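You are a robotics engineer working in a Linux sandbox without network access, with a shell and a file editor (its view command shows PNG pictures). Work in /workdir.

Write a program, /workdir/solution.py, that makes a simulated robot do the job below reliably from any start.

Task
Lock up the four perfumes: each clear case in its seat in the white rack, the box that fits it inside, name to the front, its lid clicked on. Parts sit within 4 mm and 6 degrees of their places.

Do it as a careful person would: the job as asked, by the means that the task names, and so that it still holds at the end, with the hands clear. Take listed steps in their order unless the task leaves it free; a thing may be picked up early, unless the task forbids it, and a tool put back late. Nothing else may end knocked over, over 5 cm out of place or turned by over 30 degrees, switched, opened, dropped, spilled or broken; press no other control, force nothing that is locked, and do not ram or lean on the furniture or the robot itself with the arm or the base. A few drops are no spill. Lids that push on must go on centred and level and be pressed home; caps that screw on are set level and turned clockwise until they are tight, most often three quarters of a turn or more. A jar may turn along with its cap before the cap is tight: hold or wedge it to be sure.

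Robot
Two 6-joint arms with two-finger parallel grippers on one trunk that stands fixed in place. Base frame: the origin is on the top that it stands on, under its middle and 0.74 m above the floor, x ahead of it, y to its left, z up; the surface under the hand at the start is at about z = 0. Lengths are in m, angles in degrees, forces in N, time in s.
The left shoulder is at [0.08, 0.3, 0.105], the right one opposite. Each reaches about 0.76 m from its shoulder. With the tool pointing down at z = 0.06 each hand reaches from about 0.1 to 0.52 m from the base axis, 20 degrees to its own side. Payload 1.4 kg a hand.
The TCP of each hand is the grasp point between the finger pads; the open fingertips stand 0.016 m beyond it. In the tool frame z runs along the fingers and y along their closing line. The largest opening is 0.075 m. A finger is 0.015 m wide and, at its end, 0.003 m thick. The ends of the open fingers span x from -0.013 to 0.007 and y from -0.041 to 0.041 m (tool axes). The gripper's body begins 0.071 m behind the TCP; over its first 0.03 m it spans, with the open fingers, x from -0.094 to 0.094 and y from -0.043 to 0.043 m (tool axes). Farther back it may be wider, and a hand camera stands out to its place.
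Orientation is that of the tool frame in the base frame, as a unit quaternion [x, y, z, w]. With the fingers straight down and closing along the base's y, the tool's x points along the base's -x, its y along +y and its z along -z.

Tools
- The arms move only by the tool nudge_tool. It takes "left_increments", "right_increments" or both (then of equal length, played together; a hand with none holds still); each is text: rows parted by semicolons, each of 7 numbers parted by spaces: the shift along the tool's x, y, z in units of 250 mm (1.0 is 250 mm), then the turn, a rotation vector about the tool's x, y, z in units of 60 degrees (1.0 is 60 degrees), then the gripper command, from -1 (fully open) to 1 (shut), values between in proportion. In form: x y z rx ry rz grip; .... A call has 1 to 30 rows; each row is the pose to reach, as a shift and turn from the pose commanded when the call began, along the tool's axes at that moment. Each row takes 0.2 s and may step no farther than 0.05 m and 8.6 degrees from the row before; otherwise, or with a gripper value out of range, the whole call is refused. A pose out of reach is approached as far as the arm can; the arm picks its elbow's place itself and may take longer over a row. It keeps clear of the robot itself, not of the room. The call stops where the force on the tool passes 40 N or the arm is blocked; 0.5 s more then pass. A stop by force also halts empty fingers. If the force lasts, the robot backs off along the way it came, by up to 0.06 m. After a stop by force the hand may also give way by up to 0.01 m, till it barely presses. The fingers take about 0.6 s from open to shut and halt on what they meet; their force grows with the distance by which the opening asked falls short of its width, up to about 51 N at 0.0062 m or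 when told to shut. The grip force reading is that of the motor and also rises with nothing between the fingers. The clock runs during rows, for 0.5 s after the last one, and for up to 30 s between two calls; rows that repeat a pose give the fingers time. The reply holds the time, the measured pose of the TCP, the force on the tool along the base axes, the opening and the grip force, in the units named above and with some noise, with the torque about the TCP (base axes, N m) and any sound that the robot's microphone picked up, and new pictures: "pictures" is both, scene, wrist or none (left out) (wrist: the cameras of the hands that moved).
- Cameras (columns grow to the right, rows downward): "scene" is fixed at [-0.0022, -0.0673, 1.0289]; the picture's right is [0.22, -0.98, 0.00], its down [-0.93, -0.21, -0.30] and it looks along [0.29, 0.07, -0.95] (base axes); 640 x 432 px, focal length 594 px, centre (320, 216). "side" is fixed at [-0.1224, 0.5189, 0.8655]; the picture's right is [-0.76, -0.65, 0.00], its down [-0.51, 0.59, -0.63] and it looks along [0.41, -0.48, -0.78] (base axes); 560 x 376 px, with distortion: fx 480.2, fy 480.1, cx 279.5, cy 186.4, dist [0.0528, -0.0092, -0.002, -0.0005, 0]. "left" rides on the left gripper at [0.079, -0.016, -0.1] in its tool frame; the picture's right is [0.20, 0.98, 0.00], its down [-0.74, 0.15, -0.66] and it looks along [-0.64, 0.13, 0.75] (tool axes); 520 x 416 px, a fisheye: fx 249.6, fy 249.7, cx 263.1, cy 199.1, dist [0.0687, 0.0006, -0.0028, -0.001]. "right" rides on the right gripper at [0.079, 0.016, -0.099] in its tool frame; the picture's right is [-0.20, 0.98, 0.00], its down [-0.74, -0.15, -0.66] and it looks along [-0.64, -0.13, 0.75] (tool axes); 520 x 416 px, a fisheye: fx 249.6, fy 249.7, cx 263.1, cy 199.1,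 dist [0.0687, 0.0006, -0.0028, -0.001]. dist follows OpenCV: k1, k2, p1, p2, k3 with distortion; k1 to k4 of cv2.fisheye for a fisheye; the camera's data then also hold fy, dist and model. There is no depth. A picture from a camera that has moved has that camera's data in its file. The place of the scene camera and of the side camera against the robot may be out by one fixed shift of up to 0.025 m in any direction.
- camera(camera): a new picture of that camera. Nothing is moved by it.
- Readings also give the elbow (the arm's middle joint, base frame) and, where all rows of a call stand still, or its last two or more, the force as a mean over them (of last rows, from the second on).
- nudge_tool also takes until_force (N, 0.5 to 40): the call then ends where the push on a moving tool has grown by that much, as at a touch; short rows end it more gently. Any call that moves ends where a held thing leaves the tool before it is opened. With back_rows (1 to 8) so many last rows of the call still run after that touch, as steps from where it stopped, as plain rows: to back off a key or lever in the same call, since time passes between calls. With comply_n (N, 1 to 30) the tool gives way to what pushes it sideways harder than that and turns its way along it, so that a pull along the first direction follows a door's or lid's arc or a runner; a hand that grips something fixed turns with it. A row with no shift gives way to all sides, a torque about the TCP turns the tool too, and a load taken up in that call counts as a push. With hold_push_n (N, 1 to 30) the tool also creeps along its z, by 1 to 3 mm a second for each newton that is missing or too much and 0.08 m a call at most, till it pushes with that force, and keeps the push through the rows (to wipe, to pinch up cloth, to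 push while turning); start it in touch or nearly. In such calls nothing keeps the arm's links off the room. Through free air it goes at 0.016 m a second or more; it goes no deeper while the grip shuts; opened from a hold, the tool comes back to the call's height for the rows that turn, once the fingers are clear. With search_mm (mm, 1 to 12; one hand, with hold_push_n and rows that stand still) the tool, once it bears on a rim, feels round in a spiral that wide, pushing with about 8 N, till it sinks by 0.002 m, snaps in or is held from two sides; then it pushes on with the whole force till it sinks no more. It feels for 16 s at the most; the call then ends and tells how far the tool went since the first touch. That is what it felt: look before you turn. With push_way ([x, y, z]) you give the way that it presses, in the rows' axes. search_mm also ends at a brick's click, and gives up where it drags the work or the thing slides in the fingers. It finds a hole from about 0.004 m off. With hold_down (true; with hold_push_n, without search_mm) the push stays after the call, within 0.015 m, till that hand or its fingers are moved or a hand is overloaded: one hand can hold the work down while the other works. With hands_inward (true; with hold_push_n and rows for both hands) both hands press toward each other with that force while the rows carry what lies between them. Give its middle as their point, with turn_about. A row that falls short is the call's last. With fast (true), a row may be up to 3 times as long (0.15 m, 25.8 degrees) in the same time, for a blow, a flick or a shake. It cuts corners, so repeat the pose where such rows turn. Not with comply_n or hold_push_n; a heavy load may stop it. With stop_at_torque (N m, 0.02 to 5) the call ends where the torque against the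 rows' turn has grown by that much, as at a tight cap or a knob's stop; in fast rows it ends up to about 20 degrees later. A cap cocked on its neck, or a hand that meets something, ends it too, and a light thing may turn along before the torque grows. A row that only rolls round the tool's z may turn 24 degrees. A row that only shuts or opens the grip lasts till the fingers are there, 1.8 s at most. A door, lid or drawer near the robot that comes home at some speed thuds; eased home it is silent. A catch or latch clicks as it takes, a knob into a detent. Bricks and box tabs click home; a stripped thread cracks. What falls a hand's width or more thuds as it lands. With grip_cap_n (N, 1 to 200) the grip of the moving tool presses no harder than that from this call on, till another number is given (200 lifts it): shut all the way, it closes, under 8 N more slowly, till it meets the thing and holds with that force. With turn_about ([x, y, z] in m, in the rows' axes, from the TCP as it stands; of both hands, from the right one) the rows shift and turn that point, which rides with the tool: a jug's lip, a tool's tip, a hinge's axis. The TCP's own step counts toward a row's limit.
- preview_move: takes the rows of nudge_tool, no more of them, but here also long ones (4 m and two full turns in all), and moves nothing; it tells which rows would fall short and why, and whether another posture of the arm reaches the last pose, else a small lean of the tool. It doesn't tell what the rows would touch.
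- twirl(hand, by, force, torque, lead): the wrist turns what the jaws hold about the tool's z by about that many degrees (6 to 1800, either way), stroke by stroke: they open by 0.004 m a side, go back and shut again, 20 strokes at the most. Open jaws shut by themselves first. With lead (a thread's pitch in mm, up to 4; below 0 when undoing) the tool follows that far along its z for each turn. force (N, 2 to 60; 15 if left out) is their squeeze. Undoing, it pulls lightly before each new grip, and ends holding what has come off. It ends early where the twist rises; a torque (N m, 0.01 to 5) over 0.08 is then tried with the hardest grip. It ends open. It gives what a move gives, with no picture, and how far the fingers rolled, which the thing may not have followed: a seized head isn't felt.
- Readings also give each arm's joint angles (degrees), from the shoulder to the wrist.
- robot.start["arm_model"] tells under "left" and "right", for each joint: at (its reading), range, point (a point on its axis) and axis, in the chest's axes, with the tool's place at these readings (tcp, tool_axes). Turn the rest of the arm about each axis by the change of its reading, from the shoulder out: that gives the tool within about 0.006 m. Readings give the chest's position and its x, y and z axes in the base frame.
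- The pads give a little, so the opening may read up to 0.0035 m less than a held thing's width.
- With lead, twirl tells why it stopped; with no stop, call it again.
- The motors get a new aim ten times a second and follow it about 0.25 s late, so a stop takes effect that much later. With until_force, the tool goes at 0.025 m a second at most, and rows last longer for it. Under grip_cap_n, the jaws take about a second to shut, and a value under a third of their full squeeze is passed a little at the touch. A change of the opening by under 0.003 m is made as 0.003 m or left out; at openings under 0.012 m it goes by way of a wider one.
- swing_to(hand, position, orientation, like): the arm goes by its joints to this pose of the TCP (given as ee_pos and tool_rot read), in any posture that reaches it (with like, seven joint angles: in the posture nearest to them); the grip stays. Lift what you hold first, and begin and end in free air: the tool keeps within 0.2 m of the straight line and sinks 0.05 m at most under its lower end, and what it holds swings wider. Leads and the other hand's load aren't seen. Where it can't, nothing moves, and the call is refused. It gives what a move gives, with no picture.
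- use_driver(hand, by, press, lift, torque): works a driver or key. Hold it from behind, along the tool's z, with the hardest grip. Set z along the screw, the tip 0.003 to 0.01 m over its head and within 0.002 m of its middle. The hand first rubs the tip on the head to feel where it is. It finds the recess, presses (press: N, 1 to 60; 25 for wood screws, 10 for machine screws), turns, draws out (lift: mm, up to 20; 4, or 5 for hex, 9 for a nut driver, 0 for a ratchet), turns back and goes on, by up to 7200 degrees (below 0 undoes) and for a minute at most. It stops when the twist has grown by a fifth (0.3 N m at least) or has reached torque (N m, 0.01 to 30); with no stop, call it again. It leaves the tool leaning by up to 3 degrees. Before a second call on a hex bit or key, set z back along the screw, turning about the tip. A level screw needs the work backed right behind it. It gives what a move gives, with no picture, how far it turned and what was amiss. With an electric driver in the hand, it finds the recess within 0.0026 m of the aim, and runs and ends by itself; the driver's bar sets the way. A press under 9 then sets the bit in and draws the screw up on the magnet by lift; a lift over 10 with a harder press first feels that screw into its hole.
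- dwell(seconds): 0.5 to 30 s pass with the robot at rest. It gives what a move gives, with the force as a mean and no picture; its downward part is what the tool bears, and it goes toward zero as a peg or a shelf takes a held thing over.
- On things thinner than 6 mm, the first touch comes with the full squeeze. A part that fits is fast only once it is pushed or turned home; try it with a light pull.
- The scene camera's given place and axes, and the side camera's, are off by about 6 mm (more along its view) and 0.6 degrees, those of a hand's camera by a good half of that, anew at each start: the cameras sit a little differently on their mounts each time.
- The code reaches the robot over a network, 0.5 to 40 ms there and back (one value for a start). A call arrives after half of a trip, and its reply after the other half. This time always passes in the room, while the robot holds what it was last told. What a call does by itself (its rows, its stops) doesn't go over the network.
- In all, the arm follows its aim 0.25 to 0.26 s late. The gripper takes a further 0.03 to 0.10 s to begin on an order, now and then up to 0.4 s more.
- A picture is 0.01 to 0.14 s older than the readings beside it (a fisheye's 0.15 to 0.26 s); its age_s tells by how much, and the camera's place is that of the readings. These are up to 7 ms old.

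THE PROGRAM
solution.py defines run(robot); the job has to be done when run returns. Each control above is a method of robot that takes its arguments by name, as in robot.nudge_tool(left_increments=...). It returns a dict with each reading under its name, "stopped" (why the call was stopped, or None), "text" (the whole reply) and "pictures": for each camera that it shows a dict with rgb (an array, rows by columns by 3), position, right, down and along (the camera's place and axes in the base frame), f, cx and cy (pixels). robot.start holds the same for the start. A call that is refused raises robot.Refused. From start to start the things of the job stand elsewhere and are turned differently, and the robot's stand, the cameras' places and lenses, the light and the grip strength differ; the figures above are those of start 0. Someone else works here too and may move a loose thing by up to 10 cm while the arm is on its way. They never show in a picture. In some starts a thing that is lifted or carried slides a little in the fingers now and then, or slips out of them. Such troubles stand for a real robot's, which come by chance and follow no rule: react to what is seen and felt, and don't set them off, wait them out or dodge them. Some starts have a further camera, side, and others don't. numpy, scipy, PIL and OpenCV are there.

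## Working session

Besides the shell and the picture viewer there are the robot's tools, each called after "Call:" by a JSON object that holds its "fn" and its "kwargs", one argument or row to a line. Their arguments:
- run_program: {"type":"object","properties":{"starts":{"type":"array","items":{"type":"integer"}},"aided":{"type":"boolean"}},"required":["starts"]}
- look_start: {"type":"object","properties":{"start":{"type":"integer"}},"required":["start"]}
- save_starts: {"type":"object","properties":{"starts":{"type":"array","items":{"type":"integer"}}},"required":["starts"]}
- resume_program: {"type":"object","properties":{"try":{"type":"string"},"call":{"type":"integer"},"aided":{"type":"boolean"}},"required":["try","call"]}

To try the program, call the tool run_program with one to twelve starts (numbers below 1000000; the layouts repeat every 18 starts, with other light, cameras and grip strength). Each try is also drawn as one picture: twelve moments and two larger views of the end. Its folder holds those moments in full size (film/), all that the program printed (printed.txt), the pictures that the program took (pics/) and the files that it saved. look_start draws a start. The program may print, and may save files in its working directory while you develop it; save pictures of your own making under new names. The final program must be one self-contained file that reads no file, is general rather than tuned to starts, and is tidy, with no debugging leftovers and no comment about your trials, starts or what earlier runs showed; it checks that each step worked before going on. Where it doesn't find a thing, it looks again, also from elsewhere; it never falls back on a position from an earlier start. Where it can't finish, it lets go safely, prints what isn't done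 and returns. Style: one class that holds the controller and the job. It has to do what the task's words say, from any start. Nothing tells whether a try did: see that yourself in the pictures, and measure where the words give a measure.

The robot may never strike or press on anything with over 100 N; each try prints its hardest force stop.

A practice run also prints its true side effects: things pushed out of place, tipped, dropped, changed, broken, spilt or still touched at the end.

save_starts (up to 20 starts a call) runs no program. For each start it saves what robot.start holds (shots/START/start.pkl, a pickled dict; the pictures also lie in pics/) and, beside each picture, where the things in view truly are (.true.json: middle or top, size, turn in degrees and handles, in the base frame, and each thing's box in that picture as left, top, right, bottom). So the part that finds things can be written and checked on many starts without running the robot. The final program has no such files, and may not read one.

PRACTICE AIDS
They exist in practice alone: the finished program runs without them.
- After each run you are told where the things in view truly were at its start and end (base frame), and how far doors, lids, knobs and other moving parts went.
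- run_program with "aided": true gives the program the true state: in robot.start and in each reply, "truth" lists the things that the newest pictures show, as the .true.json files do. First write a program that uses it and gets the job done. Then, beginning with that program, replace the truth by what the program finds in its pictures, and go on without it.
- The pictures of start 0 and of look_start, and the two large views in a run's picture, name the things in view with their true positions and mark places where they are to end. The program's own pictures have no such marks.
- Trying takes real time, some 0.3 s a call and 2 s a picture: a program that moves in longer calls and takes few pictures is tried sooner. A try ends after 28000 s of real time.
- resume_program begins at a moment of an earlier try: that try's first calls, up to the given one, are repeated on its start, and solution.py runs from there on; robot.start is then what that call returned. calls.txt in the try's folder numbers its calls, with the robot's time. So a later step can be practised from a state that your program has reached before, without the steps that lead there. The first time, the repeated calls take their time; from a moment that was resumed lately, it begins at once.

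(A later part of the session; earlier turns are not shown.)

```bash
cd /workdir; cat src/p2.py src/p2b.py
```

```text
    # ------------------------------------------------------------------ pictures and edges

    @staticmethod
    def outline(kind, size):
        """Points on a thing's edges.

        An edge is a CORNER between the faces with the normals a and b, or else a STEP or a LINE
        on the face with the normal a, with b across it, toward the side that is less like the thing.
        """
        (w, d, h), (x, y, z), edges = size, np.eye(3), []

        def rectangle(middle, u, v, style, normal, sign=1):
            for p, q in ((u, v), (-u, v), (v, u), (-v, u)):
                edges.append((middle + p - q, middle + p + q, style, normal, sign * unit(p)))

        if kind == 'rack':
            rectangle(h * z, w / 2 * x, d / 2 * y, STEP, z)
            rectangle(-d / 2 * y + h / 2 * z, STRIP[0] / 2 * x, STRIP[1] / 2 * z, STEP, -y, -1)
            del edges[3]
            for seat, case in zip(SEATS, SIZES['case']):
                rectangle(seat * x + h * z, (case[0] / 2 + SEAT_RIM) * x, (case[1] / 2 + SEAT_RIM) * y, STEP, z, -1)
        elif kind == 'leaflet':
            up, normal, foot = np.array([0, 0.5, 0.866]), np.array([0, -0.866, 0.5]), np.array([0, -d / 2, 0.002])
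            edges += [(foot + s * up - 0.2 * x, foot + s * up + 0.2 * x, LINE, normal, up) for s in (0.009, 0.138, 0.268)]
            edges += [(foot + s * x + 0.01 * up, foot + s * x + 0.268 * up, LINE, normal, x) for s in (-0.203, -0.068, 0.068, 0.203)]
        else:
            rectangle(0 * z, w / 2 * x, d / 2 * y, CORNER, -z)
            rectangle(h * z, w / 2 * x, d / 2 * y, CORNER, z)
            edges += [(a * w / 2 * x + b * d / 2 * y, a * w / 2 * x + b * d / 2 * y + h * z, CORNER, a * x, b * y)
                      for a in (-1, 1) for b in (-1, 1)]
        if kind == 'case':
            rectangle((h - RING) * z, w / 2 * x, d / 2 * y, LINE, 0 * z)
        rows = []
        for k, (start, end, style, a, b) in enumerate(edges):
            length = np.linalg.norm(end - start)
            count = max(3, int(length / {'rack': 0.006, 'leaflet': 0.012}.get(kind, 0.004)))
            rows += [(start + (end - start) * s / length, unit(end - start), style, a, b, k)
                     for s in np.linspace(0.003, length - 0.003, count)]
        if kind == 'lid':
            for k, angle in enumerate(np.arange(12) * 30 * DEG):
                out = np.array([np.cos(angle), np.sin(angle), 0])
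                rows.append((h * z + DOT * out, np.cross(z, out), STEP, z, -out, len(edges) + k // 3))
        return SimpleNamespace(**dict(zip(('points', 'along', 'style', 'a', 'b', 'edge'), map(np.array, zip(*rows)))))

    @staticmethod
    def project(picture, points):
        """Pixels of points in the camera's frame."""
        lens = picture.lens
        radius = np.hypot(points[..., 0], points[..., 1]) + 1e-9
        angle = np.minimum(np.arctan2(radius, points[..., 2]), 1.5)
        k, square = [float(v) for v in lens['dist']], angle * angle
        scale = angle * (1 + square * (k[0] + square * (k[1] + square * (k[2] + square * k[3])))) / radius
        return np.stack([lens['f'] * points[..., 0] * scale + lens['cx'], lens['fy'] * points[..., 1] * scale + lens['cy']], -1)

    @staticmethod
    def lookup(image, pixels):
        """The nearest pixels' values; outside the picture, those of its border."""
        return image[np.clip(pixels[..., 1] + 0.5, 0, image.shape[0] - 1).astype(np.int32),
                     np.clip(pixels[..., 0] + 0.5, 0, image.shape[1] - 1).astype(np.int32)]

    def picture(self, hand):
        """A new picture of the hand's camera, with its colours balanced and the gripper masked out."""
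        arm, data = self.arms[hand], self.robot.camera(camera=hand)['pictures'][hand]
        self.arm_moved(hand, [joints_for(hand, self.camera_reading(data) @ inv(arm.camera))])
        rgb = data['rgb'].astype(np.float32)
        picture = SimpleNamespace(hand=hand, lens=data, q=arm.q, side=arm.side, cues={}, used=set())
        logs = np.log(rgb[::3, ::3] + 10)
        level = np.percentile(logs[..., 1], 90)
        chroma = (logs - logs[..., 1:2])[logs[..., 1] > level - 0.4]
        arm.white = np.median(chroma, 0) if arm.white is None else arm.white
        for _ in range(4):
            near = np.linalg.norm(chroma - arm.white, axis=1)
            arm.white = np.median(chroma[near <= max(0.07, np.percentile(near, 5))], 0)
        picture.rgb = ((rgb + 10) / np.exp(level + arm.white)).astype(np.float32)
        picture.free = self.free_pixels(picture)
        return picture

    def free_pixels(self, picture):
        """Where the picture shows neither the gripper nor the lens's rim."""
        arm, lens = self.arms[picture.hand], picture.lens
        rows, columns = np.indices(picture.rgb.shape[:2])
        gripper = np.zeros(rows.shape, np.uint8)
        points = self.hand_points(self.reply[picture.hand + '_grip_width'])
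        fingers = points[points[:, 3] == 0, :3]
        for part in (fingers[fingers[:, 1] > 0], fingers[fingers[:, 1] < 0],
                     box_points((0.09, 0.1, 0.06), (3, 9, 5)) + [-0.045, 0, -0.13]):
            cv2.fillConvexPoly(gripper, cv2.convexHull(self.project(picture, apply(inv(arm.camera), part)).astype(np.int32)), 1)
        dark = cv2.blur(picture.rgb.max(2), (3, 3)) < 0.55
        hidden = (cv2.dilate(gripper, np.ones((21, 21))) > 0) & dark | (cv2.erode(gripper, np.ones((15, 15))) > 0)
        hidden |= np.hypot(columns - lens['cx'], rows - lens['cy']) > 288
        hidden[[0, -1]] = hidden[:, [0, -1]] = True
        return cv2.dilate(hidden.astype(np.uint8), np.ones((7, 7))) == 0

    @staticmethod
    def cue(picture, thing):
        """How much each pixel looks like the thing: about 1 on it and 0 on the table."""
        key = (thing.kind, thing.index if thing.kind == 'box' else None)
        if key not in picture.cues:
            red, green, blue = cv2.split(np.log(cv2.GaussianBlur(picture.rgb, (0, 0), 0.6)))
            if thing.kind == 'case':
                cue = np.clip(((green + blue) / 2 - red) / 0.1, -2, 4) * np.clip((green + 1.5) / 0.5, 0, 1)
            elif thing.kind == 'rack':
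                cue = 1 + green / 0.3
            elif thing.kind == 'lid':
                cue = np.clip((-np.maximum(np.maximum(red, green), blue) - 0.3) / 0.6, -0.3, 1.3)
            elif thing.kind == 'leaflet':
                grey = cv2.GaussianBlur(green, (0, 0), 0.5)
                cue = np.clip(cv2.morphologyEx(grey, cv2.MORPH_BLACKHAT, np.ones((7, 7))) / 0.06, 0, 1.5)
            else:
                hue, least, most = BOX_COLOURS[thing.index]
                strength = np.hypot(red - green, blue - green)
                off = np.angle(np.exp(1j * (np.arctan2(blue - green, red - green) - hue * DEG)))
                cue = np.exp(-(off / (30 * DEG)) ** 4) * np.clip(strength / least, 0, 1) * np.clip(4 - 3 * strength / most, 0, 1)
            picture.cues[key] = cue.astype(np.float32)
        return picture.cues[key]

    def unhidden(self, eye, points, thing):
        """Which points of a thing no other opaque thing hides from the eye (all in the table's frame)."""
        free = np.ones(points.shape[:-1], bool)
        for other in self.things.values():
            if other.found and other is not thing and other.kind in ('rack', 'box', 'lid'):
                T = inv(self.pose(other.name) @ shift(0, 0, other.size[2] / 2))
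                start = apply(T, eye[None])[0]
                way, half = apply(T, points) - start + 1e-12, other.size / 2 + 0.001
                a, b = (-half - start) / way, (half - start) / way
                enter, leave = np.minimum(a, b).max(-1), np.maximum(a, b).min(-1)
                free &= ~((enter < leave) & (enter < 1) & (leave > 0))
        return free

    def edges_in_view(self, picture, thing, pose):
        """The thing's edge points that show if it has this pose in the camera's frame."""
        model, camera = thing.outline, self.pose(picture.hand) @ self.arms[picture.hand].camera
        points = apply(pose, model.points)
        pixels = self.project(picture, points)
        sight = unit(inv(pose)[:3, 3] - model.points)
        face_a, face_b = (sight * model.a).sum(1), (sight * model.b).sum(1)
        corner = model.style == CORNER
        inner = corner & (face_a > 0.15) & (face_b > 0.15) & (thing.kind != 'case')
        shown = np.where(corner, (face_a * face_b < 0) | inner, (face_a > 0.2) | ~model.a.any(1))
        shown &= self.lookup(picture.free, pixels) & self.unhidden(camera[:3, 3], apply(camera, points), thing)
        slope = np.stack([self.project(picture, points + 1e-5 * axis) - pixels for axis in pose[:3, :3].T], -1) / 1e-5
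        along = np.einsum('nij,nj->ni', slope, model.along)
        shown &= np.linalg.norm(along, axis=1) > 0.25 * np.linalg.norm(slope, axis=(1, 2)) / np.sqrt(2)
        normal = unit(along[:, ::-1] * [1, -1])
        gradient = np.einsum('ni,nij->nj', normal, slope)
        outward = np.where((gradient * (model.b + model.a * corner[:, None])).sum(1) < 0, -1, 1)[:, None]
        return SimpleNamespace(
            pixels=pixels[shown], normal=(normal * outward)[shown], inner=inner[shown], index=np.flatnonzero(shown),
            J=(np.c_[gradient, np.cross(model.points, gradient)] * outward)[shown],
            line=model.style[shown] == LINE, edge=model.edge[shown])

    def edge_strength(self, picture, thing, edges, reach):
        """How well an edge fits at each half pixel across each edge point; 1 is a clear edge."""
        offsets = np.arange(-2 * reach - 5, 2 * reach + 6) / 2
        grid = edges.pixels[:, None] + offsets[:, None] * edges.normal[:, None]
        along, image = edges.normal[:, None, ::-1] * [1, -1], np.dstack([self.cue(picture, thing), picture.rgb])
        profile = np.mean([cv2.remap(image, (grid + s * along).astype(np.float32), None, cv2.INTER_CUBIC,
                                     borderMode=cv2.BORDER_REPLICATE) for s in (-2, -1, 0, 1, 2)], 0)
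        cue, rgb, middle = profile[..., 0], profile[..., 1:], profile[:, 5:-5, 0]
        fall = cue[:, 3:-7] - cue[:, 7:-3]
        if thing.kind in ('case', 'leaflet'):
            ridge = middle - (cue[:, :-10] + cue[:, 10:]) / 2
            darker = np.log(np.maximum(rgb[:, 7:-3, 1], 0.02) / np.maximum(rgb[:, 3:-7, 1], 0.02))
            step = np.clip(fall / 0.2, -1, 2) * 0.6 + np.clip(darker / 0.08, -0.5, 2) * 0.5
            strength = np.where(edges.line[:, None], ridge / 0.3, step)
        else:
            change = np.linalg.norm(rgb[:, 3:-7] - rgb[:, 7:-3], axis=2) / (0.1 + rgb.mean((1, 2)))[:, None] / 0.15
            strength = change * np.where(edges.inner[:, None], 0.7, np.where(fall > -0.02, 1, 0.3 * (thing.kind == 'box')))
        return np.maximum(strength, 0) * self.lookup(picture.free, grid[:, 5:-5])

    def search_step(self, strength, J, mean, cov):
        """The twist, drawn from the given spread, that lays the most edge points on edges."""
        weight, table = np.linalg.inv(cov), np.minimum(strength, 1.3).astype(np.float32) ** 0.7
        table -= 0.7 * cv2.blur(table, (25, 1))
        centre, scatter, rows = np.zeros(6), cov, np.arange(len(J))
        for _ in range(9):
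            width = np.sqrt(np.einsum('ij,jk,ik', J, scatter, J) / len(J))
            smooth = cv2.GaussianBlur(cv2.dilate(table, np.ones((1, 2 * int(0.4 * width) + 1))), (0, 1), max(0.5, 0.3 * width))
            tries = centre + self.random.standard_normal((700, 6)) @ np.linalg.cholesky(scatter + 1e-14 * np.eye(6)).T
            columns = np.clip(2 * tries @ J.T + table.shape[1] / 2, 0, table.shape[1] - 1).astype(int)
            score = 100 * smooth[rows, columns].mean(1) - 0.7 * (((tries - mean) @ weight) * (tries - mean)).sum(1)
            best = tries[np.argsort(-score)[:35]]
            centre, scatter = best.mean(0), 0.9 * np.cov(best.T) + 0.2 * scatter
        return best[:5].mean(0)

    def fit(self, picture, thing, guess, cov):
        """Fits a thing's edges, from a guess of its pose in the camera's frame and that guess's covariance."""
        pose, limit = guess, 40
        for stage in range(6):
            edges = self.edges_in_view(picture, thing, pose)
            if (~edges.inner).sum() < 12:
                return None
            J, back = edges.J, to_twist(inv(pose) @ guess)
            reach = int(np.clip(3 * np.sqrt(np.einsum('ij,jk,ik', J, cov, J) / len(J)), 3, limit))
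            strength = self.edge_strength(picture, thing, edges, reach)
            if reach > 3:
                near = np.linalg.inv(np.linalg.inv(cov) + J.T @ J / len(J) / limit ** 2 * 4)
                pose = pose @ from_twist(self.search_step(strength, J, back, near if stage else cov))
                limit = max(3, reach // 3)
                continue
            offsets, rows = np.arange(-6, 7) / 2, np.arange(len(J))
            k = np.clip((strength * np.exp(-offsets ** 2 / 10)).argmax(1), 1, 11)
            k = np.clip(k + np.argmax([strength[rows, k + i] for i in (-1, 0, 1)], 0) - 1, 1, 11)
            before, peak, after = (strength[rows, k + i] for i in (-1, 0, 1))
            found = offsets[k] + 0.5 * np.clip(0.5 * (before - after) / np.minimum(before - 2 * peak + after, -1e-6), -1, 1)
            clear, step = np.clip(peak, 0, 1) ** 2 * (peak > 0.3), np.zeros(6)
            for _ in range(6):
                share = clear / (1 + ((found - J @ step) / 0.7) ** 2) ** 2
                weight = share / (0.35 ** 2 + np.bincount(edges.edge, share)[edges.edge] * 0.25 ** 2)
                information = J.T @ (J * weight[:, None])
                step = np.linalg.solve(information + np.linalg.inv(cov), J.T @ (weight * found) + np.linalg.solve(cov, back))
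            pose, limit = pose @ from_twist(step), 3
            if stage > 0 and np.abs(J @ step).mean() < 0.15 or stage == 5:
                break
        error = found - J @ step
        matched = ((np.abs(error) < 1) & (peak > 0.4))[~edges.inner]
        return SimpleNamespace(pose=pose, information=information, pull=J.T @ (weight * error), edges=edges, error=error,
                               weight=share, quality=matched.mean(), count=len(matched), peak=peak)

    def measure(self, picture, thing, slack):
        """Fits a thing near where it is expected; slack is how far it may have moved unseen."""
        hand, mount = picture.hand, self.arms[picture.hand].camera
        pose, J = self.relative(hand, thing.name)
        cov = J @ self.cov @ J.T + np.diag(slack ** 2 + spread(0.0005, 0.3) ** 2)
        return self.fit(picture, thing, inv(mount) @ pose, cov)

    def evidence(self, picture, thing, fit):
        """A fit as measurements for the filter."""
        pose, J = self.relative(picture.hand, thing.name)
        scale = spread(0.001, 1)
        values, vectors = np.linalg.eigh(fit.information * np.outer(scale, scale))
        values, vectors = values[values > 1e-3], vectors[:, values > 1e-3]
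        offset = to_twist(inv(pose) @ self.arms[picture.hand].camera @ fit.pose) / scale
        residual = vectors.T @ offset + vectors.T @ (fit.pull * scale) / values
        weight = 1 / np.sqrt(1 / values + 0.1 ** 2)
        return weight[:, None] * (vectors.T / scale) @ J, weight * residual

    # ------------------------------------------------------------------ finding things

    def recall(self, picture):
        """Sets the filter's arm to where it was when the picture was taken."""
        self.arm_moved(picture.hand, [picture.q])
        self.arms[picture.hand].side = picture.side

    def camera_pose(self, picture):
        return self.hand_pose(picture.hand, picture.q) @ self.arms[picture.hand].camera

    def convincing(self, thing, fit):
        return fit is not None and fit.count >= 20 and fit.quality >= (0.6 if thing.kind == 'case' else 0.7) + 4 / fit.count

    def track(self, picture, slack=None):
        """Updates the filter from all known things in a picture and returns their fits.

        slack maps the names of things that may have shifted to how far.
        """
        slack, fits, first = slack or {}, {}, True
        camera = inv(self.camera_pose(picture))
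        things = [t for t in self.things.values() if t.found and t.kind != 'leaflet' and t.name not in picture.used]
        rank = {t.name: len(self.edges_in_view(picture, t, camera @ self.pose(t.name)).J) * (0.4 if t.kind == 'case' else 1)
                for t in things}
        for thing in sorted(things, key=lambda t: (t.name in slack, t.parent in SIDE, -rank[t.name])):
            fit = fits[thing.name] = self.measure(picture, thing, slack.get(thing.name, spread([0.001, 0.001, 0], [0, 0, 1])))
            if not self.convincing(thing, fit):
                continue
            if self.surprise(picture, thing, fit) > 4:
                if first and thing.parent not in SIDE:
                    self.loosen((picture.hand, 'stray'), 2 * self.STRAY)
                self.loosen(thing.name, slack.get(thing.name, spread([0.001, 0.001, 0], [0, 0, 1])))
            self.correct(*self.evidence(picture, thing, fit))
            picture.used.add(thing.name)
            first = False
        return fits

    def surprise(self, picture, thing, fit):
        """How far a fit lies from what the filter expects, in standard deviations."""
        J, residual = self.evidence(picture, thing, fit)
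        return np.sqrt(residual @ np.linalg.solve(J @ self.cov @ J.T + np.eye(len(J)), residual))

    def contrast(self, thing, poses, pictures, width):
        """For each pose, how much more the pictures look like the thing just inside its outline than outside."""
        model = thing.outline
        k = np.arange(len(model.points))[::max(1, len(model.points) // 70)]
        corner, line = model.style[k] == CORNER, model.style[k] == LINE
        out = width * (model.b[k] + model.a[k] * corner[:, None])
        probes = np.vstack([model.points[k] - out * ~line[:, None], model.points[k] + out * (1 + line[:, None] / 2),
                            model.points[k] - 1.5 * out]).astype(np.float32)
        total, count = np.zeros(len(poses)), np.zeros(len(poses))
        for picture in pictures:
            camera = self.camera_pose(picture)
            local = (inv(camera) @ poses).astype(np.float32)
            sight = inv(local)[:, None, :3, 3] - model.points[k]
            face_a, face_b = (sight * model.a[k]).sum(-1), (sight * model.b[k]).sum(-1)
            inside, outside, beyond = np.split(self.project(picture, apply(local, probes)), 3, 1)
            shown = np.where(corner, face_a * face_b < 0, face_a >= 0) & self.lookup(picture.free, inside) & self.lookup(picture.free, outside)
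            cue = cv2.GaussianBlur(self.cue(picture, thing), (0, 0), 1)
            around = self.lookup(cue, outside)
            step = self.lookup(cue, inside) - np.where(line, (around + self.lookup(cue, beyond)) / 2, around)
            weight = shown * np.clip(0.35 / np.linalg.norm(local[:, :3, 3], axis=1), 0, 1)[:, None] ** 2
            scale = np.where(line, 0.2, 0.35 if thing.kind == 'case' else 0.6)
            total += (np.clip(step / scale, -0.5, 1) * weight).sum(1)
            count += weight.sum(1)
        return total / (count + 0.15 * len(k))

    def candidates(self, thing, pictures, area, rest, count):
        """The best places (score, pose) for a thing that rests in the given way within an area (x, x, y, y)."""
        x, y = (v.ravel() for v in np.meshgrid(np.arange(*area[:2], 0.006), np.arange(*area[2:], 0.006)))
        middle = rest @ [0, 0, thing.size[2] / 2, 1]
        if thing.kind in SIZES:
            yaws, body = np.arange(0, 180, 10) * DEG, apply(rest, box_points(thing.size * 0.6, (2, 2, 2)) + [0, 0, 0.2 * thing.size[2]])
            body = np.c_[body[:, :2] - middle[:2], body[:, 2]] * [min(thing.size) / max(thing.size)] * [1, 1, max(thing.size) / min(thing.size)]
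            votes, seen = np.zeros(len(x)), np.zeros(len(x))
            for picture in pictures:
                pixels = self.project(picture, apply(inv(self.camera_pose(picture)) @ shift(x, y, 0), body))
                free = self.lookup(picture.free, pixels)
                votes += (free * np.clip(self.lookup(cv2.blur(self.cue(picture, thing), (3, 3)), pixels) / 0.4, 0, 1)).mean(1)
                seen += free.mean(1)
            share = votes / (seen + 0.3)
            keep = np.argsort(-share)[:min(450, (share > 0.3).sum())]
            x, y = x[keep], y[keep]
        else:
            yaws = np.arange(-108, -71, 2.5) * DEG
        centred = shift(-middle[0], -middle[1], 0) @ rest
        poses = (shift(x, y, 0)[:, None] @ turn(2, yaws) @ centred).reshape(-1, 4, 4)
        if not len(poses):
            return []
        scores = np.concatenate([self.contrast(thing, poses[k:k + 2000], pictures, 0.004) for k in range(0, len(poses), 2000)])
        found = []
        for _ in range(count):
            pose = poses[scores.argmax()]
            scores[np.linalg.norm(poses[:, :2, 3] - pose[:2, 3], axis=1) < 0.02] = -1
            for size in (1, 0.4):
                dx, dy, angle = self.random.normal(0, size, (3, 120)) * [[0.002], [0.002], [(yaws[1] - yaws[0]) / 2]]
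                near = pose @ inv(centred) @ shift(dx, dy, 0) @ turn(2, angle) @ centred
                fine = self.contrast(thing, near, pictures, 0.0025)
                pose = near[fine.argmax()]
            found.append((fine.max(), pose))
        return sorted(found, key=lambda f: -f[0])

    def find_rack(self, pictures):
        """Finds the rack in one of a hand's pictures, which also shows that arm's main errors."""
        rack = self.things['rack']
        for picture in pictures:
            self.recall(picture)
            _, J = self.relative(picture.hand, None)
            fits = []
            for _, pose in self.candidates(rack, [picture], (0.27, 0.48, -0.15, 0.16), np.eye(4), 4):
                camera = adjoint(inv(pose)) @ J
                cov = 0.2 * camera @ self.cov @ camera.T + np.diag(spread(0.004, 1.5) ** 2)
                fits.append(self.fit(picture, rack, inv(self.camera_pose(picture)) @ pose, cov))
            fit = max(filter(None, fits), key=lambda f: f.quality, default=None)
            if fit is not None and fit.count > 180 and fit.quality > 0.8:
                if not rack.found:
                    seen = self.camera_pose(picture) @ fit.pose
                    self.reset('rack', None, shift(*seen[:2, 3], 0) @ turn(2, np.arctan2(seen[1, 0], seen[0, 0])),
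                               spread([0.05, 0.05, 0], [0, 0, 10]))
                self.correct(*self.evidence(picture, rack, fit))
                picture.used.add('rack')
                return True
        return False

    def overlap(self, thing, pose, other, other_pose):
        return box_distance(apply(pose, box_points(thing.size, (5, 4, 5))), other_pose, other.size).min() < -0.006

    def find(self, things, pictures, area, rests=(np.eye(4),)):
        """Looks for loose things of one kind, each in a place of its own."""
        for thing in things:
            thing.found = False
        placed = [t for t in self.things.values() if t.found and t.kind != 'leaflet']
        choices = [(0, [])]
        for thing in things:
            options = [(score, pose) for rest in rests for score, pose in self.candidates(thing, pictures, area, rest, 4)
                       if score > 0.3 and not any(self.overlap(thing, pose, t, self.pose(t.name)) for t in placed)]
            choices += [(total + score, chosen + [(thing, pose)]) for total, chosen in choices for score, pose in options
                        if not any(self.overlap(thing, pose, *other) for other in chosen)]
            choices = sorted(choices, key=lambda c: -c[0])[:30]
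        for thing, pose in choices[0][1]:
            self.reset(thing.name, None, pose, np.zeros(6))
            self.unsettle(thing.name, 0.003, 3)
            for picture in pictures:
                picture.used.discard(thing.name)
        self.dbg=choices[:3]

    def unsettle(self, name, distance, degrees):
        """The thing may have slid and turned on the table by this much."""
        axes = adjoint(frame(self.pose(name)[:3, :3].T, 0)) * spread([distance, distance, 0], [0, 0, degrees])
        self.cov[self.slot[name], self.slot[name]] += axes @ axes.T

    def read_survey(self, pictures):
        """Finds everything in pictures from all over the table."""
        for hand in SIDE:
            if not self.find_rack([p for p in pictures if p.hand == hand]):
                return
        for kind, hands, area in (('rack', SIDE, None), ('lid', SIDE, (0.06, 0.42, -0.42, 0.42)),
                                  ('box', ['right'], (0.1, 0.66, -0.52, 0)), ('case', ['left'], (0.1, 0.66, 0, 0.56))):
            missing = [t for t in self.things.values() if t.kind == kind and not t.found]
            self.find(missing, [p for p in pictures if p.hand in hands], area)
            for picture in pictures:
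                self.recall(picture)
                self.track(picture)
        x, y = self.pose('rack')[:2, 3]
        score, pose = self.candidates(self.things['leaflet'], pictures[:2] + pictures[6:8], (x + 0.16, x + 0.28, y - 0.1, y + 0.13), np.eye(4), 2)[0]
        self.reset('leaflet', None, pose, np.zeros(6))
        self.dbg=score
```

```bash
cd /workdir; cat src/p3.py src/p4.py src/rec.py src/dev.py src/ex5.py; cat tools_a.py tv.py td.py
```

```text
    # ------------------------------------------------------------------ planning

    @staticmethod
    def hand_points(opening):
        """Points on the hand with the radius to keep round each, in tool axes."""
        points = [(0.079, 0, -0.1, 0.024), (0.04, 0, -0.125, 0.012), (0, 0, -0.125, 0.012),
                  (-0.044, 0, -0.125, 0.036), (-0.044, 0, -0.165, 0.04)]
        for s in (-1, 1):
            for z, back, thick in ((0.016, -0.007, 0.003), (0, -0.014, 0.007), (-0.016, -0.024, 0.012),
                                   (-0.033, -0.035, 0.017), (-0.052, -0.048, 0.023), (-0.071, -0.09, 0.023)):
                points += [(x, s * (opening / 2 + y), z, 0) for x in (0.007, back) for y in (0, thick)]
            points += [(x, s * 0.032, -0.085, 0.014) for x in (-0.082, -0.056, -0.03, -0.005)]
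        points += [(x, 0, -0.085, 0.014) for x in (-0.082, -0.044, -0.005)]
        return np.array(points)

    def arm_points(self, hand, q):
        """Points along the arm's links with their radii."""
        frames = chain(hand, q + self.mean[hand, 'zero'])
        local = ((1, [(0, 0, 0.09), (0, 0, 0.18), (0, 0, 0.264)], 0.05),
                 (2, [(0.07, 0, 0.06), (0.13, 0, 0.06), (0.19, 0, 0.06), (0.245, 0, 0.06)], 0.042),
                 (3, [(0.074, 0, 0), (0.074, 0, 0.04)], 0.042))
        points = np.concatenate([apply(self.mean[hand, 'base'] @ frames[k], np.array(p)) for k, p, _ in local], -2)
        return points, np.concatenate([np.full(len(p), radius) for _, p, radius in local])

    def obstacles(self, hand, ignore=()):
        """Blocks (pose, size) that the hand must not touch."""
        blocks = [(shift(0, 0, -1), (4, 4, 1)), (shift(0, 0, 0), (0.12, 0.12, 0.08)), (shift(0, 0, 0), (0.06, 0.06, 1))]
        other = 'left' if hand == 'right' else 'right'
        blocks += [(shift(0.05, 0.3 * s, 0), (0.1, 0.2, 0.015)) for s in (-1, 1)]
        blocks += [(shift(0.06, 0.3 * s, 0), (0.11, 0.1, 0.15)) for s in (-1, 1)]
        points, radii = self.arm_points(other, self.arms[other].q)
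        blocks += [(shift(*(p - [0, 0, r])), (2 * r,) * 3) for p, r in zip(points, radii)]
        blocks.append((self.pose(other) @ shift(0.005, 0, -0.2), (0.2, 0.13, 0.22)))
        rack = self.pose('rack')[:3, 3] if self.things['rack'].found else np.array([0.33, 0.09, 0])
        blocks.append((shift(0.4, rack[1] - 1.02, 0), (2, 1, 1)))
        blocks.append((shift(1.19, 0, 0), (1, 3, 1)))
        blocks.append((shift(0.4, self.clutter + 0.5, 0), (2, 1, 0.11)))
        blocks.append((shift(0.96, self.clutter + 0.5, 0), (1, 1, 0.28)))
        for t in self.things.values():
            if t.found and t.name not in ignore and t.parent != hand:
                if t.kind == 'leaflet':
                    blocks += [(self.pose(t.name) @ shift(0, s * t.size[1] / 2, 0) @ turn(0, s * 20 * DEG)
                                @ shift(0, -s * 0.015, 0), (t.size[0], 0.03, 0.282)) for s in (-1, 1)]
                else:
                    blocks.append((self.pose(t.name), t.size))
        return blocks

    def clearance(self, hand, poses, opening, blocks, held=None):
        """For each tool pose, the least gap between the arm and the blocks.

        held gives the points of a thing in the hand, in tool axes.
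        """
        local = self.hand_points(opening)
        if held is not None:
            local = np.vstack([local, np.pad(held, ((0, 0), (0, 1)))])
        links, link_radii = self.arm_points(hand, self.hand_joints(hand, poses))
        gap = np.full(poses.shape[:-2], 0.05)
        for points, radii in ((apply(poses, local[:, :3]), local[:, 3]), (links[..., 2:, :], link_radii[2:])):
            flat = points.reshape(-1, 3)
            middle, reach = (flat.max(0) + flat.min(0)) / 2, np.linalg.norm(np.ptp(flat, axis=0)) / 2
            for T, size in blocks:
                if box_distance(middle, T, size) < reach + 0.1:
                    gap = np.minimum(gap, (box_distance(points, T, size) - radii).min(-1))
        return gap

    def held_points(self, hand):
        name = self.arms[hand].held
        return None if name is None else apply(self.mean[name], box_points(self.things[name].size, (4, 3, 5)))

    @staticmethod
    def strain(q):
        """A cost for postures near the joints' limits; infinite where there is no room left."""
        room = np.minimum(q - LOW, HIGH - q) / DEG - [2, 2, 2, 3.5, 12, 3.5]
        cost = (np.clip(1 - room / [10, 10, 25, 6, 30, 8], 0, None) ** 2).sum(-1) * 2
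        return np.where(room.min(-1) < 0, np.inf, cost + 0.05 * ((q - PARK)[..., 4:] ** 2).sum(-1))

    def grasps(self, thing):
        """All ways to hold a thing: the tool's poses in its frame, and what marks each of them."""
        sink, axes, rows = {'case': 0.008, 'box': 0.004, 'lid': 0.005}[thing.kind], np.eye(3), []
        for closing in np.flatnonzero(thing.size < 0.0725):
            for face in (a for a in range(3) if a != closing):
                for out in (axes[face], -axes[face]):
                    point = [0, 0, thing.size[2] / 2] + out * (thing.size[face] / 2 - sink)
                    for y in (axes[closing], -axes[closing]):
                        square = frame(np.c_[np.cross(y, -out), y, -out], point)
                        rows += [(square, tilt * DEG, thing.size[closing], out[2] > 0) for tilt in range(-50, 61, 5)]
        square, tilt, width, top = (np.array(column) for column in zip(*rows))
        pose = square @ turn(1, -tilt)
        body = self.hand_points(OPEN)
        body = body[body[:, 3] > 0]
        free = (box_distance(apply(pose, body[:, :3]), np.eye(4), thing.size) - body[:, 3]).min(-1) > 0.008
        cost = 3 * (width > 0.066) + 2 * (width > 0.07) + 0.3 * (width > 0.05)
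        return [SimpleNamespace(square=square[k], pose=pose[k], tilt=tilt[k], width=width[k], top=top[k], cost=cost[k])
                for k in np.flatnonzero(free)]

    @staticmethod
    def stations(poses, rise):
        """For tool poses at a thing: these, the poses drawn back from it, and those lifted with it."""
        return np.stack([poses, poses @ shift(0, 0, -0.045), shift(0, 0, rise) @ poses])

    def reach_cost(self, hand, poses, rise):
        stations = self.stations(poses, rise)
        return self.strain(self.hand_joints(hand, stations)).max(0) + np.where(poses[..., 2, 2] > -0.3, np.inf, 0)

    def station_cost(self, hand, poses, widths, rise, blocks):
        """The cost of taking or leaving a thing with each of these tool poses."""
        cost = self.reach_cost(hand, poses, rise)
        for width in set(widths):
            k = np.flatnonzero(np.isfinite(cost) & (widths == width))
            if len(k):
                stations = self.stations(poses[k], rise)
                gap = self.clearance(hand, stations, min(width + 0.012, OPEN), blocks).min(0)
                body = self.clearance(hand, stations @ shift(0, 0, 0), 0.02, blocks[1:]).min(0)
                cost[k] += np.where(gap < 0.002, np.inf, 3 * np.clip(1 - gap / 0.012, 0, 1) ** 2
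                                    + 2 * np.clip(1 - body / 0.02, 0, 1) ** 2)
        return cost

    def goal(self, thing):
        """What a thing goes into or onto, its pose there, and how far it travels once it has entered."""
        case = f'{SETS[thing.index]} case'
        height = self.things[case].size[2]
        if thing.kind == 'case':
            return 'rack', shift(SEATS[thing.index], 0, SEAT_FLOOR), RACK_SIZE[2] - SEAT_FLOOR
        if thing.kind == 'box':
            return case, shift(0, 0, CASE_FLOOR), height - CASE_FLOOR
        return case, shift(0, 0, height - LID_OVERLAP), self.things[f'{SETS[thing.index]} box'].size[2] + CASE_FLOOR - height + LID_OVERLAP

    def goal_options(self, hand, thing, grasps):
        """For each grasp, the cost of putting the thing in its place, and the half turn to do it with."""
        parent, pose, depth = self.goal(thing)
        held, widths = np.array([g.pose for g in grasps]), np.array([g.width for g in grasps])
        top, tilt = np.array([g.top for g in grasps]), np.array([g.tilt for g in grasps])
        own = [f'{SETS[thing.index]} {kind}' for kind in SIZES]
        blocks = self.obstacles(hand, own)
        foot = apply(inv(held), np.zeros((1, 3)))[:, 0, 0] + 0.02 * np.cos(tilt)
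        sight = 1.5 * np.clip((foot - 0.07) / 0.015, 0, None) ** 2 + 0.5 * ((tilt - 20 * DEG) / (20 * DEG)) ** 2
        costs = np.full((2, len(grasps)), np.inf)
        for half in (0,) if thing.kind == 'box' else (0, 1):
            target = self.pose(parent) @ pose @ turn(2, half * np.pi)
            costs[half, top] = self.station_cost(hand, target @ held[top], widths[top], depth + 0.02, blocks)
        return costs.min(0) + sight, costs.argmin(0)

    def pick_options(self, hand, thing, grasps):
        """For each grasp, the cost of picking the thing up where it is, and the tool's pose for that."""
        leans = np.array([0, 6, -6, 12, -12, 18, -18]) * DEG
        tilt, widths = np.array([g.tilt for g in grasps]), np.array([g.width for g in grasps])
        poses = self.pose(thing.name) @ np.array([g.square for g in grasps]) @ turn(0, leans)[:, None] @ turn(1, -tilt)
        blocks, costs = self.obstacles(hand, [thing.name]), np.full(poses.shape[:2], np.inf)
        for k, lean in enumerate(leans):
            left = (costs.min(0) > 2) & (widths + 0.1 * abs(lean) < OPEN)
            costs[k, left] = self.station_cost(hand, poses[k, left], widths[left], 0.03, blocks) + abs(lean) / (4 * DEG)
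        cost = costs.min(0) + np.array([g.cost for g in grasps]) + 0.2 * ((tilt - 15 * DEG) / (25 * DEG)) ** 2
        return cost, poses[costs.argmin(0), np.arange(len(grasps))]

    def free_spots(self, thing, blocks):
        """Places on the table with room for the thing to stand."""
        x, y = np.meshgrid(np.arange(0.12, 0.5, 0.03), np.arange(-0.39, 0.42, 0.03))
        spots = np.c_[x.ravel(), y.ravel(), np.full(x.size, 0.01)]
        room = np.min([box_distance(spots, T, size) for T, size in blocks[1:]], 0) - np.hypot(*thing.size[:2]) / 2
        return spots[room > 0.02, :2], room[room > 0.02]

    def plan(self, thing):
        """The next pick and place for a thing: to its goal, or to a spot where it can be gripped anew."""
        grasps = self.grasps(thing)
        picks = {hand: self.pick_options(hand, thing, grasps) for hand in SIDE}
        goals = {hand: self.goal_options(hand, thing, grasps) for hand in SIDE}

        def option(hand, k, cost, spot=None):
            return SimpleNamespace(hand=hand, grasp=grasps[k], pick=picks[hand][1][k], half=goals[hand][1][k],
                                   cost=cost, spot=spot)

        totals = {hand: picks[hand][0] + goals[hand][0] for hand in SIDE}
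        best = min((option(hand, total.argmin(), total.min()) for hand, total in totals.items()), key=lambda o: o.cost)
        regrip = 2.5
        if best.cost < regrip + 1:
            return best
        held, widths = np.array([g.pose for g in grasps]), np.array([g.width for g in grasps])
        blocks = {hand: self.obstacles(hand, [thing.name]) for hand in SIDE}
        spots, room = self.free_spots(thing, [b for b in blocks['left'] if b[0][2, 3] < 0.05])
        k = self.random.integers(len(spots), size=500)
        stands = shift(spots[k, 0], spots[k, 1], 0) @ turn(2, self.random.uniform(-np.pi, np.pi, len(k)))
        base = regrip + np.clip(1 - room[k] / 0.06, 0, 1)
        extra = np.array([g.cost + 0.2 * ((g.tilt - 15 * DEG) / (25 * DEG)) ** 2 for g in grasps])
        legs = [{hand: picks[hand][0] for hand in SIDE}, {hand: goals[hand][0] + extra for hand in SIDE}]
        legs = [{hand: (np.argsort(c)[:30], c) for hand, c in leg.items() if np.isfinite(c).any()} for leg in legs]
        if not all(legs):
            return best
        bound = base + sum(np.min([(self.reach_cost(hand, stands[:, None] @ held[k], 0.03) + c[k]).min(1)
                                   for hand, (k, c) in leg.items()], 0) for leg in legs)
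        for s in np.argsort(bound)[:25]:
            if bound[s] >= best.cost:
                break
            first, second = (min((cost, hand, j) for hand, (k, c) in leg.items() for j, cost in
                                 zip(k, self.station_cost(hand, stands[s] @ held[k], widths[k], 0.03, blocks[hand]) + c[k]))
                             for leg in legs)
            if base[s] + first[0] + second[0] < best.cost:
                best = option(first[1], first[2], base[s] + first[0] + second[0], stands[s])
        return best

    def route(self, hand, end, ignore=()):
        """A free path in the joints from where the arm is to the readings end."""
        arm = self.arms[hand]
        start, blocks, held = arm.q, self.obstacles(hand, ignore), self.held_points(hand)
        ends = self.hand_pose(hand, np.array([start, end]))
        end_gaps = self.clearance(hand, ends, arm.opening, blocks, held)

        def lack(path):
            q = np.vstack([np.linspace(a, b, int(np.abs(b - a).max() / 0.05) + 2) for a, b in zip(path, path[1:])])
            poses = self.hand_pose(hand, q)
            away = np.linalg.norm(poses[:, None, :3, 3] - ends[:, :3, 3], axis=-1)
            wanted = np.minimum((end_gaps - 0.002 + 0.2 * away).min(1), 0.02)
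            return (wanted - self.clearance(hand, poses, arm.opening, blocks, held)).max()

        def raised(q, share):
            return q + share * (PARK - q) * [0, 1, 1, 1, 0.5, 0]

        paths = [np.array([start, end])]
        for a, b in ((0.12, 0.12), (0.3, 0.12), (0.12, 0.3), (0.3, 0.3), (0.5, 0.5), (0.8, 0.8)):
            paths.append(np.array([start, raised(start, a), raised(end, b), end]))
        for _ in range(60):
            vias = [raised(q, self.random.uniform(0.05, 0.8)) + self.random.normal(0, 0.12, 6) for q in (start, end)]
            paths.append(np.array([start, *np.clip(vias, LOW + 0.07, HIGH - 0.07), end]))
        lacks = []
        for path in paths:
            lacks.append(lack(path))
            if lacks[-1] <= 0:
                return path
        if min(lacks) > 0.008:
            raise Trouble('no free path')
        return paths[np.argmin(lacks)]

    # ------------------------------------------------------------------ moving

    def send(self, hand, aims, **options):
        """Plays aims for the joints, a row for each, with more rows where a step is too long."""
        arm, rows = self.arms[hand], []
        for a, b in zip([arm.aim, *aims], aims):
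            step = to_twist(inv(chain(hand, a)[-1]) @ chain(hand, b)[-1])
            count = int(max(np.linalg.norm(step[:3]) / 0.04, np.linalg.norm(step[3:]) / (7 * DEG))) + 1
            rows += list(np.linspace(a, b, count + 1)[1:])
        for k in range(0, len(rows), 30):
            steps = inv(chain(hand, arm.aim)[-1]) @ chain(hand, np.array(rows[k:k + 30]))[-1]
            text = ';'.join(' '.join(f'{v:.6f}' for v in (*(to_twist(T) / spread(0.25, 60)), arm.grip)) for T in steps)
            self.reply = self.robot.nudge_tool(**{hand + '_increments': text}, **options)
            arm.aim = rows[k:k + 30][-1]
            if self.reply['stopped']:
                arm.aim = joints_for(hand, self.tool_reading(hand))
                return False
        return True

    def follow(self, hand, path, pace=0.12, rest=4, **options):
        """Moves along a path of readings. Each joint's aim leads by what its friction holds back."""
        arm, aims = self.arms[hand], []
        lead = arm.aim - arm.q
        for a, b in zip([arm.q, *path], path):
            if np.abs(b - a).max() > 1e-9:
                lead = np.where(np.abs(b - a) > 0.05 * DEG, np.sign(b - a) * BAND, lead)
                aims += list(np.linspace(a, b, int(np.abs(b - a).max() / pace) + 2)[1:] + lead)
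        done = self.send(hand, np.clip(aims + aims[-1:] * rest, LOW, HIGH), **options)
        self.arm_moved(hand, [*(path[:-1] if done else []), joints_for(hand, self.tool_reading(hand))])
        return done

    def set_opening(self, hand, opening, **options):
        arm = self.arms[hand]
        arm.opening, arm.grip = opening, 1 - 2 * opening / OPEN
        self.send(hand, [arm.aim] * 2, **options)
        self.arm_moved(hand, [joints_for(hand, self.tool_reading(hand))])

import pickle as _pk, time as _tm, zlib as _zl
class Rec:
    """dev only: logs every call and reply"""
    def __init__(s, robot):
        s.r=robot; s.start=robot.start; s.Refused=robot.Refused; s.f=open('log.pkl','wb'); s.n=0
        s.put('start',{},robot.start)
    def put(s,name,kw,rep):
        _pk.dump((name,kw,rep),s.f); s.f.flush()
    def __getattr__(s,name):
        fn=getattr(s.r,name)
        def call(**kw):
            s.n+=1
            try: rep=fn(**kw)
            except s.Refused as e:
                s.put(name,kw,{'refused':str(e)}); raise
            s.put(name,kw,rep); return rep
        return call

def tname(t):
    k=t['name']
    if k=='perfume rack': return 'rack'
    if k=='perfume rack leaflet': return 'leaflet'
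    if k=='perfume box':
        return 'box?'
    if k.endswith('security case'): return k.split()[0]+' case'
    if k.endswith('case lid'): return k.split()[0]+' lid'
def tmap(L):
    out={}
    for t in L:
        n=tname(t)
        if n=='box?': n=SETS[int(np.argmin([np.abs(np.sort(s)-np.sort(t['size'])).sum() for s in SIZES['box']]))]+' box'
        if n: out[n]=t
    return out
def tpose(t): return shift(t['centre'][0],t['centre'][1],t['foot_top_z'][0])@turn(2,t['yaw']*DEG)

def fine(P,robot):
    rng=np.random.default_rng(0); log=[]
    for h,q0 in (('left',np.array([35,12,85,70,95,-50])*DEG),('right',np.array([25,15,70,65,80,-60])*DEG)):
        P.follow(h,[q0]); s=np.array([1,1,1,-1,1,1])
        for n,back in ((2,1.5),(6,1.5),(12,1.5),(3,.6),(1,1.5)):
            for k in range(16):
                q=q0+(rng.uniform(-.4,.4,6)*DEG if k>=5 else 0)
                a=q-s*(BAND+back*DEG); b=q+s*BAND; a2=q+s*(BAND-back*DEG-.3*DEG)
                P.send(h,[a,a,a]+list(np.linspace(a2,b,n+1)[1:])+[b]*2)
                log.append(('ap',h,n,back,k,q,joints_for(h,P.tool_reading(h))))
        for k in range(6):
            P.send(h,[a,a,a]+list(np.linspace(a2,b,7)[1:])+[b]*2); qa=joints_for(h,P.tool_reading(h))
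            for j in range(4):
                P.send(h,[P.arms[h].aim+np.eye(6)[1]*.5*DEG]*2); log.append(('j2',h,j,0,k,qa,joints_for(h,P.tool_reading(h))))
        P.arm_moved(h,[joints_for(h,P.tool_reading(h))]); P.follow(h,[PARK])
    h='left'; P.set_opening(h,0.0)
    for tilt in (0,25):
        T=shift(.2,.17,.06)@turn(1,np.pi)@turn(1,-tilt*DEG)
        P.follow(h,[joints_for(h,shift(0,0,.12)@T),joints_for(h,T)])
        for z in np.arange(0.004,.09,.004):
            P.send(h,[joints_for(h,shift(0,0,-z)@T)]*3)
            r=P.reply; log.append(('press',h,tilt,z,np.r_[r[h+'_force'],r[h+'_ft_torque']],P.arms[h].aim,joints_for(h,P.tool_reading(h))))
            if r[h+'_force'][2]>30 or r['stopped']: break
        P.send(h,[joints_for(h,T),joints_for(h,shift(0,0,.12)@T)]*1); P.arm_moved(h,[joints_for(h,P.tool_reading(h))]); P.follow(h,[PARK])
    _pk.dump(log,open('j.pkl','wb'))
def run(robot):
    robot=Rec(robot); P=PerfumeLocker(robot); TR=tmap(robot.start['truth']); P.clutter=.55
    def pic(h):
        r=robot.camera(camera=h); TR.update(tmap(r['truth']))
    for h in SIDE:
        T=P.pose(h); up=joints_for(h,shift(-.01,0,.06)@T@turn(1,-10*DEG))
        P.follow(h,[up,PARK])
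    fine(P,robot)
import pickle, json, numpy as np, cv2
def load(s): return pickle.load(open(f'/workdir/shots/{s}/start.pkl','rb'))
def truth(s):
    import glob
    out={}
    for f in glob.glob(f'/workdir/shots/{s}/pics/*.true.json'):
        for t in json.load(open(f))['things']:
            k=t['name'] if t['name']!='perfume box' else 'box%d'%round(t['size'][0]*1000)
            out[k]=t
    return out
def save(name,img,sc=1):
    if sc!=1: img=cv2.resize(img,None,fx=sc,fy=sc,interpolation=cv2.INTER_CUBIC)
    cv2.imwrite(f'/workdir/v/{name}.png',img[...,::-1] if img.ndim==3 else img)
def readlog(run):
    import glob
    d=glob.glob(f'/workdir/runs/{run:03d}_*')[0]
    out=[]
    with open(d+'/log.pkl','rb') as f:
        while True:
            try: out.append(pickle.load(f))
            except EOFError: break
    return out
def tdict(L):
    return {(t['name'] if t['name']!='perfume box' else 'box%d'%round(sorted(t['size'])[1]*1000 if 0 else t['size'][0]*1000)):t for t in L}
def plot(name,panels,cols=2,w=800,h=170):
    """panels: list of (title,[series...]); series y or (x,y)"""
    C=[(0,0,220),(220,100,0),(0,150,0),(200,0,200),(0,0,0),(0,170,170)]
    ims=[]
    for title,S in panels:
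        im=np.full((h,w,3),255,np.uint8)
        S=[(np.asarray(s[0]),np.asarray(s[1]),0) if isinstance(s,tuple) else (np.arange(len(s)),np.asarray(s),1) for s in S]
        x0,x1=min(s[0].min() for s in S),max(s[0].max() for s in S); y0,y1=min(s[1].min() for s in S),max(s[1].max() for s in S)
        f=lambda x,y:np.c_[50+(x-x0)/(x1-x0+1e-9)*(w-60),h-15-(y-y0)/(y1-y0+1e-9)*(h-30)].astype(np.int32)
        if y0<0<y1: cv2.polylines(im,[f(np.array([x0,x1]),np.zeros(2))],False,(180,180,180))
        for (x,y,l),c in zip(S,C):
            P=f(x,y)
            if l: cv2.polylines(im,[P],False,c,1,cv2.LINE_AA)
            for p in P: cv2.circle(im,tuple(map(int,p)),2,c,-1)
        for t,o in ((title,(60,11)),('%.3g'%y1,(0,20)),('%.3g'%y0,(0,h-15)),('%.3g'%x0,(50,h-2)),('%.3g'%x1,(w-50,h-2))): cv2.putText(im,t,o,0,.4,(0,0,0),1,cv2.LINE_AA)
        ims.append(im)
    while len(ims)%cols: ims.append(np.full((h,w,3),255,np.uint8))
    save(name,np.vstack([np.hstack(ims[i:i+cols]) for i in range(0,len(ims),cols)]))
def mosaic(name,ims,cols=3,sc=1):
    ims=list(ims)
    while len(ims)%cols: ims.append(np.zeros_like(ims[0]))
    save(name,np.vstack([np.hstack(ims[i:i+cols]) for i in range(0,len(ims),cols)]),sc)
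def rlog(run,start):
    out=[]
    with open(f'/workdir/runs/{run:03d}_start{start}/log.pkl','rb') as f:
        while True:
            try: out.append(pickle.load(f))
            except EOFError: break
    return out
def rpics(L): return [(k['camera'],r['pictures'][k['camera']],r.get('truth')) for n,k,r in L if n=='camera']
from tp import *
class Replay:
    def __init__(s,L):
        s.start=L[0][2]; s.L=L; s.i=0
    def camera(s,camera): return s.L[s.i][2]
def survey(run,st):
    L=rlog(run,st); R=Replay(L); P=PerfumeLocker(R); pics=[]; TR=tmap(L[0][2].get('truth',[]))
    for i,(n,k,r) in enumerate(L):
        R.i=i
        if n=='nudge_tool':
            P.reply=r
            for h in SIDE: P.arm_moved(h,[joints_for(h,P.tool_reading(h))])
        if n=='camera':
            pics.append(P.picture(k['camera'])); pics[-1].truth=tmap(r.get('truth',[]))
            for kk,t in pics[-1].truth.items(): TR.setdefault(kk,t)
    return P,pics,TR
def recall(P,p): P.arm_moved(p.hand,[p.q]); P.arms[p.hand].side=p.side
def canvas(p,sc=1,mask=True):
    im=p.lens['rgb'].copy()
    if mask: im[~p.free]=im[~p.free]//2+np.array([50,0,50],np.uint8)
    return cv2.resize(im,None,fx=sc,fy=sc,interpolation=cv2.INTER_CUBIC)
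def drawfit(im,f,sc=1,name=''):
    for u,e,pk in zip(f.edges.pixels,f.error,f.peak):
        cv2.circle(im,tuple(np.round(((u+.5)*sc-.5)*16).astype(int)),12,(0,255,0) if abs(e)<1 and pk>.4 else (255,0,0),-1,cv2.LINE_AA,4)
    cv2.putText(im,'%s%.2f'%(name,f.quality),tuple((f.edges.pixels.mean(0)*sc).astype(int)),0,.4,(0,0,255),1,cv2.LINE_AA)
if __name__=='__main__':
    P,pics,TR=survey(6,int(sys.argv[1]))
    for k,t in TR.items(): P.reset(k,None,tpose(t),spread([.0004,.0004,.0001],[.05,.05,.3]))
    ims=[]
    for i in [4,2,3,5,1,0,10,8,9,11,7,6,12,13,14,15]:
        p=pics[i]; recall(P,p); im=canvas(p); t0=time.time(); out=''
        for kind in ('rack','lid','box','case','leaflet'):
            for t in P.things.values():
                if t.kind==kind and t.found:
                    f=P.measure(p,t,np.zeros(6))
                    if f is None: continue
                    drawfit(im,f); out+=' %s:%.2f/%d'%(t.name[:2]+t.kind[0],f.quality,f.count)
                    if f.quality>.6 and f.count>25 and kind!='leaflet': P.absorb(p,t,f)
        print(i,'%.2fs'%(time.time()-t0),out); ims.append(im)
    mosaic('m0',ims[:8],4); mosaic('m1',ims[8:],4)
    for h in SIDE: print(h,P.mean[h,'zero']/DEG,to_twist(P.mean[h,'base'])/spread(.001,1),to_twist(P.mean[h,'mount'])/spread(.001,1))
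from tv import *
np.set_printoptions(precision=1,suppress=True,linewidth=200)
def errs(P,TR):
    N=[k for k in TR if P.things[k].found and k!='leaflet']
    A=np.array([P.pose(k)[:2,3] for k in N]); B=np.array([TR[k]['centre'][:2] for k in N])
    ok=np.linalg.norm(A-B,axis=1)<.04; a=A[ok]-A[ok].mean(0); b=B[ok]-B[ok].mean(0); th=np.arctan2((a[:,0]*b[:,1]-a[:,1]*b[:,0]).sum(),(a*b).sum())
    G=shift(*B[ok].mean(0),0)@turn(2,th)@shift(*-A[ok].mean(0),0); out=''
    for k,t in P.things.items():
        if k not in TR: continue
        if not t.found: out+=' %s:MISSING'%k; continue
        d=to_twist(inv(tpose(TR[k]))@G@P.pose(k)); m=360 if t.kind=='box' and 0 else 180; y=(d[5]/DEG+m/2)%m-m/2
        out+=' %s:%.1f/%.0f'%(k[:2]+t.kind[0],np.linalg.norm(d[:2])*1000,y)
    return out
if __name__=='__main__':
  for st in map(int,sys.argv[2:]):
    P,pics,TR=survey(int(sys.argv[1]),st); t0=time.time()
    P.read_survey([pics[i] for i in (4,2,3,5,1,0,10,8,9,11,7,6)])
    print(st,'%.1fs'%(time.time()-t0),errs(P,TR),P.dbg if isinstance(P.dbg,float) else '')
```

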